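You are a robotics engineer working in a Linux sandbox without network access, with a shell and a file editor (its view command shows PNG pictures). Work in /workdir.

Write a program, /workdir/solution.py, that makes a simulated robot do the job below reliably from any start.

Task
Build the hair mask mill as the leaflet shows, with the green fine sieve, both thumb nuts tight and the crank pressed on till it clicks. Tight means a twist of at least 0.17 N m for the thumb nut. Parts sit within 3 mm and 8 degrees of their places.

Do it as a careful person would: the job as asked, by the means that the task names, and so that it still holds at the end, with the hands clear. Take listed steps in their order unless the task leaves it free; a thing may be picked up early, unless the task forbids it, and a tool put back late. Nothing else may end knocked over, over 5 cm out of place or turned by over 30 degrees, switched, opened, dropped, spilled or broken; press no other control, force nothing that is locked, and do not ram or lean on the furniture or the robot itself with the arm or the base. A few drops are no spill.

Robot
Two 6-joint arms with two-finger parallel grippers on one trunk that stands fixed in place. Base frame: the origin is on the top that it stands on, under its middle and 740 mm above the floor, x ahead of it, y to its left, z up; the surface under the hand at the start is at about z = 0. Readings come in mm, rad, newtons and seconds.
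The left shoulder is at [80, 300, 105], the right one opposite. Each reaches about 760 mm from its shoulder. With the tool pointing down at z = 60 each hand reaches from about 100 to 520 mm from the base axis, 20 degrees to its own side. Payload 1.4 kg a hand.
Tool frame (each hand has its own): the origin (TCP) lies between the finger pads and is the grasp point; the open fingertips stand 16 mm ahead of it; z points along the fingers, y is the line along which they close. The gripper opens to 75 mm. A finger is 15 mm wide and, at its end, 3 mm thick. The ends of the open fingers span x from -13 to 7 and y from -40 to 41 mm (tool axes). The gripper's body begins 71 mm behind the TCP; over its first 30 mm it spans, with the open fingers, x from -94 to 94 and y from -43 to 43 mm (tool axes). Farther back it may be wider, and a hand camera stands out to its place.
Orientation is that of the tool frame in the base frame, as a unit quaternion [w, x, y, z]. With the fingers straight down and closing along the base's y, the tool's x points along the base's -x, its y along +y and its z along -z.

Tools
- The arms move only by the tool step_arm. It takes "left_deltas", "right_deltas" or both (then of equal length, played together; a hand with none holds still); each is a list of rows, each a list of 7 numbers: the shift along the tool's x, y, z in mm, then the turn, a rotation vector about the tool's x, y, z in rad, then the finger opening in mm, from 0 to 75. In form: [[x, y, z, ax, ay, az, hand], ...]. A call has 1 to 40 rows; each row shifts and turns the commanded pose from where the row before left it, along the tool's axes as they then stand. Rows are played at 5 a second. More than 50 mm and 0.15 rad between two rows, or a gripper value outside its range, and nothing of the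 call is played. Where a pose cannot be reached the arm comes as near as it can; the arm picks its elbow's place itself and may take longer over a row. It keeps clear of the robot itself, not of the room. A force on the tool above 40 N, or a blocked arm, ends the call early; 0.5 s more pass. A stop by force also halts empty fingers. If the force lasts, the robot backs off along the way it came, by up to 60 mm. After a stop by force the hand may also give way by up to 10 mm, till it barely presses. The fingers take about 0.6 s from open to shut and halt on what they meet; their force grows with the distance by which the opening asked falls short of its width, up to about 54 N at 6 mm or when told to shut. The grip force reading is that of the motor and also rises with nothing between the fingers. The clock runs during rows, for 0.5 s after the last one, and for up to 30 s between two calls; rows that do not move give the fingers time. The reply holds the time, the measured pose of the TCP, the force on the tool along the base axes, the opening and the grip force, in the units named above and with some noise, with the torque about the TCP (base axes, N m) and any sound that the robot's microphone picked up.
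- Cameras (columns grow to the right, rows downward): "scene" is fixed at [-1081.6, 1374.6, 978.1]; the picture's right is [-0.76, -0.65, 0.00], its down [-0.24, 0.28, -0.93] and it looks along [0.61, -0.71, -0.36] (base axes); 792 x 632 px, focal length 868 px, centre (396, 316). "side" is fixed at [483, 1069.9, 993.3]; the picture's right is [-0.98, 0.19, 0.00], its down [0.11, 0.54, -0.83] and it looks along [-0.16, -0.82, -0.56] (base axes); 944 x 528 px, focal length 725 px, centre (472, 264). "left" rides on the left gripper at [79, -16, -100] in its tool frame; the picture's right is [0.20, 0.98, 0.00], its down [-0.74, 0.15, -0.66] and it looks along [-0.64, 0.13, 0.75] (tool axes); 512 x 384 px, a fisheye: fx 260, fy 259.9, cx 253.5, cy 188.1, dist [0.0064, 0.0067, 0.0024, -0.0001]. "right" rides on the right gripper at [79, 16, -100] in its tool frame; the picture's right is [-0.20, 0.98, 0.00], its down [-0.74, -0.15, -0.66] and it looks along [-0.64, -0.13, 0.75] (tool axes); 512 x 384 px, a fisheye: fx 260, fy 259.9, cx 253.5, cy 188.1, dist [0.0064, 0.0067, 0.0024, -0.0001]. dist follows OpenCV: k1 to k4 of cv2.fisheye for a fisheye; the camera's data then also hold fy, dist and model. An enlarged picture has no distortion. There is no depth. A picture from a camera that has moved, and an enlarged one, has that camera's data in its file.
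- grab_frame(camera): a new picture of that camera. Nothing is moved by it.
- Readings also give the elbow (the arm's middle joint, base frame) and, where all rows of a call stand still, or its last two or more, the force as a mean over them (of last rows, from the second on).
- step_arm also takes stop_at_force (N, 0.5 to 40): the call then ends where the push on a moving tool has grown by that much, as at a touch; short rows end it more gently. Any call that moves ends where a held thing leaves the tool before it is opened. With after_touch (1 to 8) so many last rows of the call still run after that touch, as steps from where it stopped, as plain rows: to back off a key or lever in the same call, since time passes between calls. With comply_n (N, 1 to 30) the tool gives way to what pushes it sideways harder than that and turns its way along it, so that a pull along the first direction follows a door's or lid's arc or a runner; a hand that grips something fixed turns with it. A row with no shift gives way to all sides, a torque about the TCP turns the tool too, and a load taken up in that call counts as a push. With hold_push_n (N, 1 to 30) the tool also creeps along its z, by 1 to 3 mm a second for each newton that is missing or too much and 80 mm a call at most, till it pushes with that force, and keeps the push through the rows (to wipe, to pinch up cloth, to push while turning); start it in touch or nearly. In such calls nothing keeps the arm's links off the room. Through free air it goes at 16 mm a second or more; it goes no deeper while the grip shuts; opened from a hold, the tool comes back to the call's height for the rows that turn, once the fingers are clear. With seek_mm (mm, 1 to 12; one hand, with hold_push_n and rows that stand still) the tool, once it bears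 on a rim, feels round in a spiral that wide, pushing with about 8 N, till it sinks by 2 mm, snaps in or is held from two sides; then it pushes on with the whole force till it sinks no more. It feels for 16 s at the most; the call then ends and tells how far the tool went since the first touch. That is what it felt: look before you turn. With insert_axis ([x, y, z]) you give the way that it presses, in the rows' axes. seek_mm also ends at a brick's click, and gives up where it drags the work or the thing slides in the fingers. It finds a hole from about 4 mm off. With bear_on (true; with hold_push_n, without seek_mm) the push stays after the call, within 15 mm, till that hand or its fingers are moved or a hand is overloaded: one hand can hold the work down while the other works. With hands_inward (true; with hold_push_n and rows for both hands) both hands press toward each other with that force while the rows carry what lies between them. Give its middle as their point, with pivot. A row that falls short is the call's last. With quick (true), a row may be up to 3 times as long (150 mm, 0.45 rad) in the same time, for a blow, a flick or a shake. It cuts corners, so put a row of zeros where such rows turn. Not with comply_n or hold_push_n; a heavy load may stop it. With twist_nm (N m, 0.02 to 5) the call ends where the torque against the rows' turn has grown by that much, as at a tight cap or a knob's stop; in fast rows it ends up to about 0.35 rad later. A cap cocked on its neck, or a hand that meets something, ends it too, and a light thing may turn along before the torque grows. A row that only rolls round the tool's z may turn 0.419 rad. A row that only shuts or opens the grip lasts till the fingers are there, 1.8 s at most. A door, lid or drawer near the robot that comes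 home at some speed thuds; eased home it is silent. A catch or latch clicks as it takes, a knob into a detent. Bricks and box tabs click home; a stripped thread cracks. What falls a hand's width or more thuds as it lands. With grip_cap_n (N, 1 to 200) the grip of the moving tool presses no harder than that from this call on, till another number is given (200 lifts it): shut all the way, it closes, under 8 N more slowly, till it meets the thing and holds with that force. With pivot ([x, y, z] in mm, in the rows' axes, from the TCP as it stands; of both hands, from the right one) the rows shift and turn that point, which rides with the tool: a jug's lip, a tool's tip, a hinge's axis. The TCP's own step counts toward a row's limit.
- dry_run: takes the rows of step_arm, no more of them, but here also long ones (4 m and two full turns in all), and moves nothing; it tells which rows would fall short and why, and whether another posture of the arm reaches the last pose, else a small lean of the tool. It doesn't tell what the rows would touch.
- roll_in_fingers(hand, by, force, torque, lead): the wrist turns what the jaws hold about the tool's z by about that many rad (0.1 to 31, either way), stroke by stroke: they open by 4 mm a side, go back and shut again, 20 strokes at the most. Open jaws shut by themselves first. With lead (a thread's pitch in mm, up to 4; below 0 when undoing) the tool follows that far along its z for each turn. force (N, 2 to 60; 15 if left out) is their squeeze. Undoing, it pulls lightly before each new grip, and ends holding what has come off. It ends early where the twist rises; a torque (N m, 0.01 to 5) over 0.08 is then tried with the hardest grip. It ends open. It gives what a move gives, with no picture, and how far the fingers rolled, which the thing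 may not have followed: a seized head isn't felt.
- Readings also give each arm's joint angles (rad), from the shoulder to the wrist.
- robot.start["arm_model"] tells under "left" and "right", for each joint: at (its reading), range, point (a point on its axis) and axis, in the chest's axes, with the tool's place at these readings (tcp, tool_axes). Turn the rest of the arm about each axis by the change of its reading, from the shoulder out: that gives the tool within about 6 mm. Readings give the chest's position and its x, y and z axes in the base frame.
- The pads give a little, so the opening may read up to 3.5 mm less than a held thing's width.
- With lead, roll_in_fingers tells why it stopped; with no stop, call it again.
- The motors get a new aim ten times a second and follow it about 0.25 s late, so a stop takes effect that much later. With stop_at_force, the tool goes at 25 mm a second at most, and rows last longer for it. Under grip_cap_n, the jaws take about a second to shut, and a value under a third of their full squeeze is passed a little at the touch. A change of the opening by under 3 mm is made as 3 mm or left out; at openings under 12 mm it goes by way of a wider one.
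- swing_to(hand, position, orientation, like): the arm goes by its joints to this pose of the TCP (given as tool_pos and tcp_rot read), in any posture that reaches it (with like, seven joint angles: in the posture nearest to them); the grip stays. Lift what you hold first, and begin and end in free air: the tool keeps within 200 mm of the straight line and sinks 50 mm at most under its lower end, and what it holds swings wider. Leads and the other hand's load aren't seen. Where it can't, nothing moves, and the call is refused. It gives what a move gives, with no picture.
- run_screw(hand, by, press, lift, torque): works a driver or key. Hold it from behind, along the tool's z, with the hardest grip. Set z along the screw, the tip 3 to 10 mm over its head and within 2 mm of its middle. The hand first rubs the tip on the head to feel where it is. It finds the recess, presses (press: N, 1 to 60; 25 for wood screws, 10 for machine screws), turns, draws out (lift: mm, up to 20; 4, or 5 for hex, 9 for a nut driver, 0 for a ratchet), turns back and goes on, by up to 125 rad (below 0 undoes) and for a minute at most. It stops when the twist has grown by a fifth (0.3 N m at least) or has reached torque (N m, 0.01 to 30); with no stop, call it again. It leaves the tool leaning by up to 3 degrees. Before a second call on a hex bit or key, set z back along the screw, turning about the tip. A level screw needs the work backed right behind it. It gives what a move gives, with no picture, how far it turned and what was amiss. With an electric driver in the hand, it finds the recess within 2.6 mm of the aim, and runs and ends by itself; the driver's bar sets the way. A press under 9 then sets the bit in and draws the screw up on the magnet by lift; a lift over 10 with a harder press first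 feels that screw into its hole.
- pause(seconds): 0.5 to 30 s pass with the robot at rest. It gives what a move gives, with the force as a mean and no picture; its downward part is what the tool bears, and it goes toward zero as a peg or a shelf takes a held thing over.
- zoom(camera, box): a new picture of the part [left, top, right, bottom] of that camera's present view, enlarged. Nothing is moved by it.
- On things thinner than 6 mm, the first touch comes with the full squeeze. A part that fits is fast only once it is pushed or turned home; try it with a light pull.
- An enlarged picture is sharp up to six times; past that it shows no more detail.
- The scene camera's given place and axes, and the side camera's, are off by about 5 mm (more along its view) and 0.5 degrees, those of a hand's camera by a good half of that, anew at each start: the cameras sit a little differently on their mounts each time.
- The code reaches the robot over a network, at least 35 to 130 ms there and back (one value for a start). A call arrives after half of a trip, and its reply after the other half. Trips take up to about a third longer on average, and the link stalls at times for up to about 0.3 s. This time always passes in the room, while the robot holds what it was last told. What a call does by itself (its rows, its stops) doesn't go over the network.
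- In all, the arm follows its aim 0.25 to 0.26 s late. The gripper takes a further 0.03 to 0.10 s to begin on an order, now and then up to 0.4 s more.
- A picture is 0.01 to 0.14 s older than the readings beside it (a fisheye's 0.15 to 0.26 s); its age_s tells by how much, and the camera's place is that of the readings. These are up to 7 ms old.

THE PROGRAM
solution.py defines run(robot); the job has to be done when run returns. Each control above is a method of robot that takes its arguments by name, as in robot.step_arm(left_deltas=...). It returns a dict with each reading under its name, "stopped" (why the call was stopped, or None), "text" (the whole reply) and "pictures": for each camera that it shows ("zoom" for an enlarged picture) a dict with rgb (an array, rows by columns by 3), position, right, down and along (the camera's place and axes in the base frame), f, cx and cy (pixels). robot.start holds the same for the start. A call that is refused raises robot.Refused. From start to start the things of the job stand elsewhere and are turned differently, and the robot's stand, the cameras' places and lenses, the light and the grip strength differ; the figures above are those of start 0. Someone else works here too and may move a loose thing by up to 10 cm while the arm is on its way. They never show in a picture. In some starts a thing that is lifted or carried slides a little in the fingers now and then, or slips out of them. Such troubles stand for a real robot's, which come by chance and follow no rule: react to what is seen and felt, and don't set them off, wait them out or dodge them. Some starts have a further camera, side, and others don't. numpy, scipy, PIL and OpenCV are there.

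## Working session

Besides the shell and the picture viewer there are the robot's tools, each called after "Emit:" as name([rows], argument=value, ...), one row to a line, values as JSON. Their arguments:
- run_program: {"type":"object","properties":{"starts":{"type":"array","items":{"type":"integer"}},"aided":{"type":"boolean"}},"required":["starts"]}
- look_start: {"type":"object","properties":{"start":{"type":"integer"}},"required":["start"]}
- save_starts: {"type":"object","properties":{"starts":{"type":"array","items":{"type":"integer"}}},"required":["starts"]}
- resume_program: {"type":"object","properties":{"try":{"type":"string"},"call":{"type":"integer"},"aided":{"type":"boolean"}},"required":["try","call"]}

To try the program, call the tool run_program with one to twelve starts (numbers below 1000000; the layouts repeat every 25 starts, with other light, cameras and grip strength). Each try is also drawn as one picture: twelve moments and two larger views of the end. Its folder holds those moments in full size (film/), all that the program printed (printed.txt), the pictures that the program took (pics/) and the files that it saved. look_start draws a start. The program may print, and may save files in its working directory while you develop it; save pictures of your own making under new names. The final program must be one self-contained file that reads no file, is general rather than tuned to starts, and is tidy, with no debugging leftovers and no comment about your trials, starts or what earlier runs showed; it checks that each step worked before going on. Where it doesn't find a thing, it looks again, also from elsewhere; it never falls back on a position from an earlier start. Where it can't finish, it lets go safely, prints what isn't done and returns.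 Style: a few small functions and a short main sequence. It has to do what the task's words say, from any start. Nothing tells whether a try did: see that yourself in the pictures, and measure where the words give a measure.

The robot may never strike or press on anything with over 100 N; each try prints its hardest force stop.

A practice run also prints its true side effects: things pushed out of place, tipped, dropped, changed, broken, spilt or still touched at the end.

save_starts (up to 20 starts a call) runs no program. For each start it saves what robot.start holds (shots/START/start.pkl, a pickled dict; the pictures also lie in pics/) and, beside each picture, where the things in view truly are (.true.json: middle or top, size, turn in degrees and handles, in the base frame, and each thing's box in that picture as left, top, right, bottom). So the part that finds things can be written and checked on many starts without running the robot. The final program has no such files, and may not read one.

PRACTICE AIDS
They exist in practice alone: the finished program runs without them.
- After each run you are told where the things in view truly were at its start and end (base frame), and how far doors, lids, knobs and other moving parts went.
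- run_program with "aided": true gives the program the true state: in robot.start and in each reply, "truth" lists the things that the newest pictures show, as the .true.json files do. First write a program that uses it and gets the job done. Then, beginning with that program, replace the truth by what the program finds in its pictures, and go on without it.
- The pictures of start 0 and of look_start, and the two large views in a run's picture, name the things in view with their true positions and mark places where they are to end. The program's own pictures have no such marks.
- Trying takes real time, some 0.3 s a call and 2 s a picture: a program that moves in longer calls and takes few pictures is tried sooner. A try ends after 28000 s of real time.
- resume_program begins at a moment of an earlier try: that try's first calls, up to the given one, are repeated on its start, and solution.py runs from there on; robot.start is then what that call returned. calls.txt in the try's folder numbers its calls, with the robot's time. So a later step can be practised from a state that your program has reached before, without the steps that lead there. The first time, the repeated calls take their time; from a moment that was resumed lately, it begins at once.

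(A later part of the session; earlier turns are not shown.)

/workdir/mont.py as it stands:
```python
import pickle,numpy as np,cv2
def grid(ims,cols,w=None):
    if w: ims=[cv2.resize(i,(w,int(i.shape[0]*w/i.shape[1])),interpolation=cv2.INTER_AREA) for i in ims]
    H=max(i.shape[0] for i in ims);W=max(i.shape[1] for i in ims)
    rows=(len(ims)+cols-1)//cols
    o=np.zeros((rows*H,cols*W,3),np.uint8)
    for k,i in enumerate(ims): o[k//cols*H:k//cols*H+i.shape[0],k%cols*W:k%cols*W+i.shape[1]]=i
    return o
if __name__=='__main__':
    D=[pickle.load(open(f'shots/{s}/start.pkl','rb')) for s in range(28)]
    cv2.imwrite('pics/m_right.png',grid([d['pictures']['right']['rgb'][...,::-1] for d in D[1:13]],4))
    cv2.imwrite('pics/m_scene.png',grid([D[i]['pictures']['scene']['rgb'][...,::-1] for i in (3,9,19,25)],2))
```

Emit:
run_program(starts=[1], aided=true)

```text
start 1: the program ran to its end; ended at 147 s after 157 calls; force stops 0; side effects: none; picture: runs/007_start1/film.png
truly, at the start (base frame, mm): catch cup middle [136.0, -164.0, 29.0], turned -172.0 degrees; mill hopper middle [411.0, -319.0, 23.0], turned 153.0 degrees; fine sieve middle [380.0, -202.0, 13.0], turned 85.0 degrees; mill paddle middle [147.0, -426.0, 36.0], turned 162.0 degrees; bridge bar middle [205.0, 150.0, 5.0], turned -160.0 degrees; spacer ring middle [227.0, -294.0, 5.0], turned -87.0 degrees; thumb nut middle [344.0, 241.0, 7.0], turned 167.0 degrees; thumb nut middle [219.0, 41.0, 7.0], turned 9.0 degrees; crank middle [414.0, 173.0, 10.0], turned -119.0 degrees; thumb screw middle [396.0, 298.0, 16.0], turned -90.0 degrees; yellow comb row middle [411.0, 361.0, 21.0], turned -90.0 degrees; red comb row middle [411.0, 397.0, 21.0], turned -90.0 degrees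; blue comb row middle [411.0, 433.0, 21.0], turned -90.0 degrees; brush back middle [291.0, 412.0, 16.0], turned -90.0 degrees; green comb row middle [411.0, 469.0, 21.0], turned -90.0 degrees; coarse sieve middle [266.0, -152.0, 13.0], turned -90.0 degrees
truly, at the end (base frame, mm): catch cup middle [136.0, -164.0, 29.0], turned -172.0 degrees; mill hopper middle [411.0, -319.0, 23.0], turned 153.0 degrees; fine sieve middle [380.0, -202.0, 13.0], turned 85.0 degrees; mill paddle middle [147.0, -426.0, 36.0], turned 162.0 degrees; bridge bar middle [205.0, 150.0, 5.0], turned -160.0 degrees; spacer ring middle [227.0, -294.0, 5.0], turned -87.0 degrees; thumb nut middle [353.0, 312.0, 7.0], turned 174.0 degrees; thumb nut middle [219.0, 41.0, 7.0], turned 9.0 degrees; crank middle [414.0, 173.0, 10.0], turned -119.0 degrees; mill stand middle [331.0, -2.0, 70.0], turned -90.0 degrees; coarse sieve middle [266.0, -152.0, 13.0], turned -90.0 degrees; thumb screw middle [396.0, 298.0, 16.0], turned -90.0 degrees; leaflet middle [633.0, -122.0, 133.0], turned -90.0 degrees; yellow comb row middle [411.0, 361.0, 21.0], turned -90.0 degrees; brush back middle [291.0, 412.0, 16.0], turned -90.0 degrees; red comb row middle [411.0, 397.0, 21.0], turned -90.0 degrees
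STOP stopped in row 8 (right hand): the arm was blocked (forearm on something outside); the commanded pose is now the measured one
STOP stopped in row 4 (right hand): the arm was blocked (hand on something outside); the commanded pose is now the measured one
STOP stopped in row 12 (right hand): the arm was blocked; the commanded pose is now the measured one
STOP stopped in row 3 (right hand): the arm was blocked (upper arm on something outside); the commanded pose is now the measured one
skip stand 0 0.05
skip crank -1.1 0.3
skip bridge bar 0 0.05
skip stand 0 0.05
```

```bash
cd /workdir; d=$(ls -d runs/*_start* | tail -1); echo $d; python3 -c "
from mont import *
L=pickle.load(open('$d/log.pkl','rb'))
Z=[(i,l) for i,l in enumerate(L) if 'full' not in l['tag']]
print([(i,l['tag']) for i,l in Z])
im=[cv2.putText(l['pic']['rgb'][...,::-1].copy(),str(i),(5,25),0,.8,(0,0,255),2) for i,l in Z]
for k in range(0,len(im),16): cv2.imwrite(f'pics/z{k//16}.png',grid(im[k:k+16],4))"
```

```text
runs/007_start1
[(1, 'mill hopper'), (3, 'mill hopper'), (5, 'mill hopper'), (7, 'mill hopper'), (9, 'fine sieve'), (11, 'fine sieve'), (13, 'fine sieve'), (15, 'fine sieve'), (17, 'spacer ring'), (19, 'spacer ring'), (21, 'spacer ring'), (23, 'spacer ring'), (25, 'mill paddle'), (27, 'mill paddle'), (29, 'mill paddle'), (31, 'mill paddle'), (33, 'catch cup'), (35, 'catch cup'), (37, 'catch cup'), (39, 'catch cup'), (41, 'stand'), (42, 'post'), (43, 'post'), (45, 'stand'), (46, 'post'), (47, 'post'), (49, 'stand'), (50, 'post'), (51, 'post'), (53, 'thumb nut'), (55, 'thumb nut'), (57, 'thumb nut'), (59, 'thumb nut'), (61, 'crank'), (63, 'crank'), (65, 'crank'), (67, 'bridge bar'), (69, 'bridge bar'), (71, 'bridge bar'), (73, 'stand'), (74, 'post'), (75, 'post'), (77, 'stand'), (78, 'post'),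 (79, 'post'), (81, 'stand'), (82, 'post'), (83, 'post')]
```

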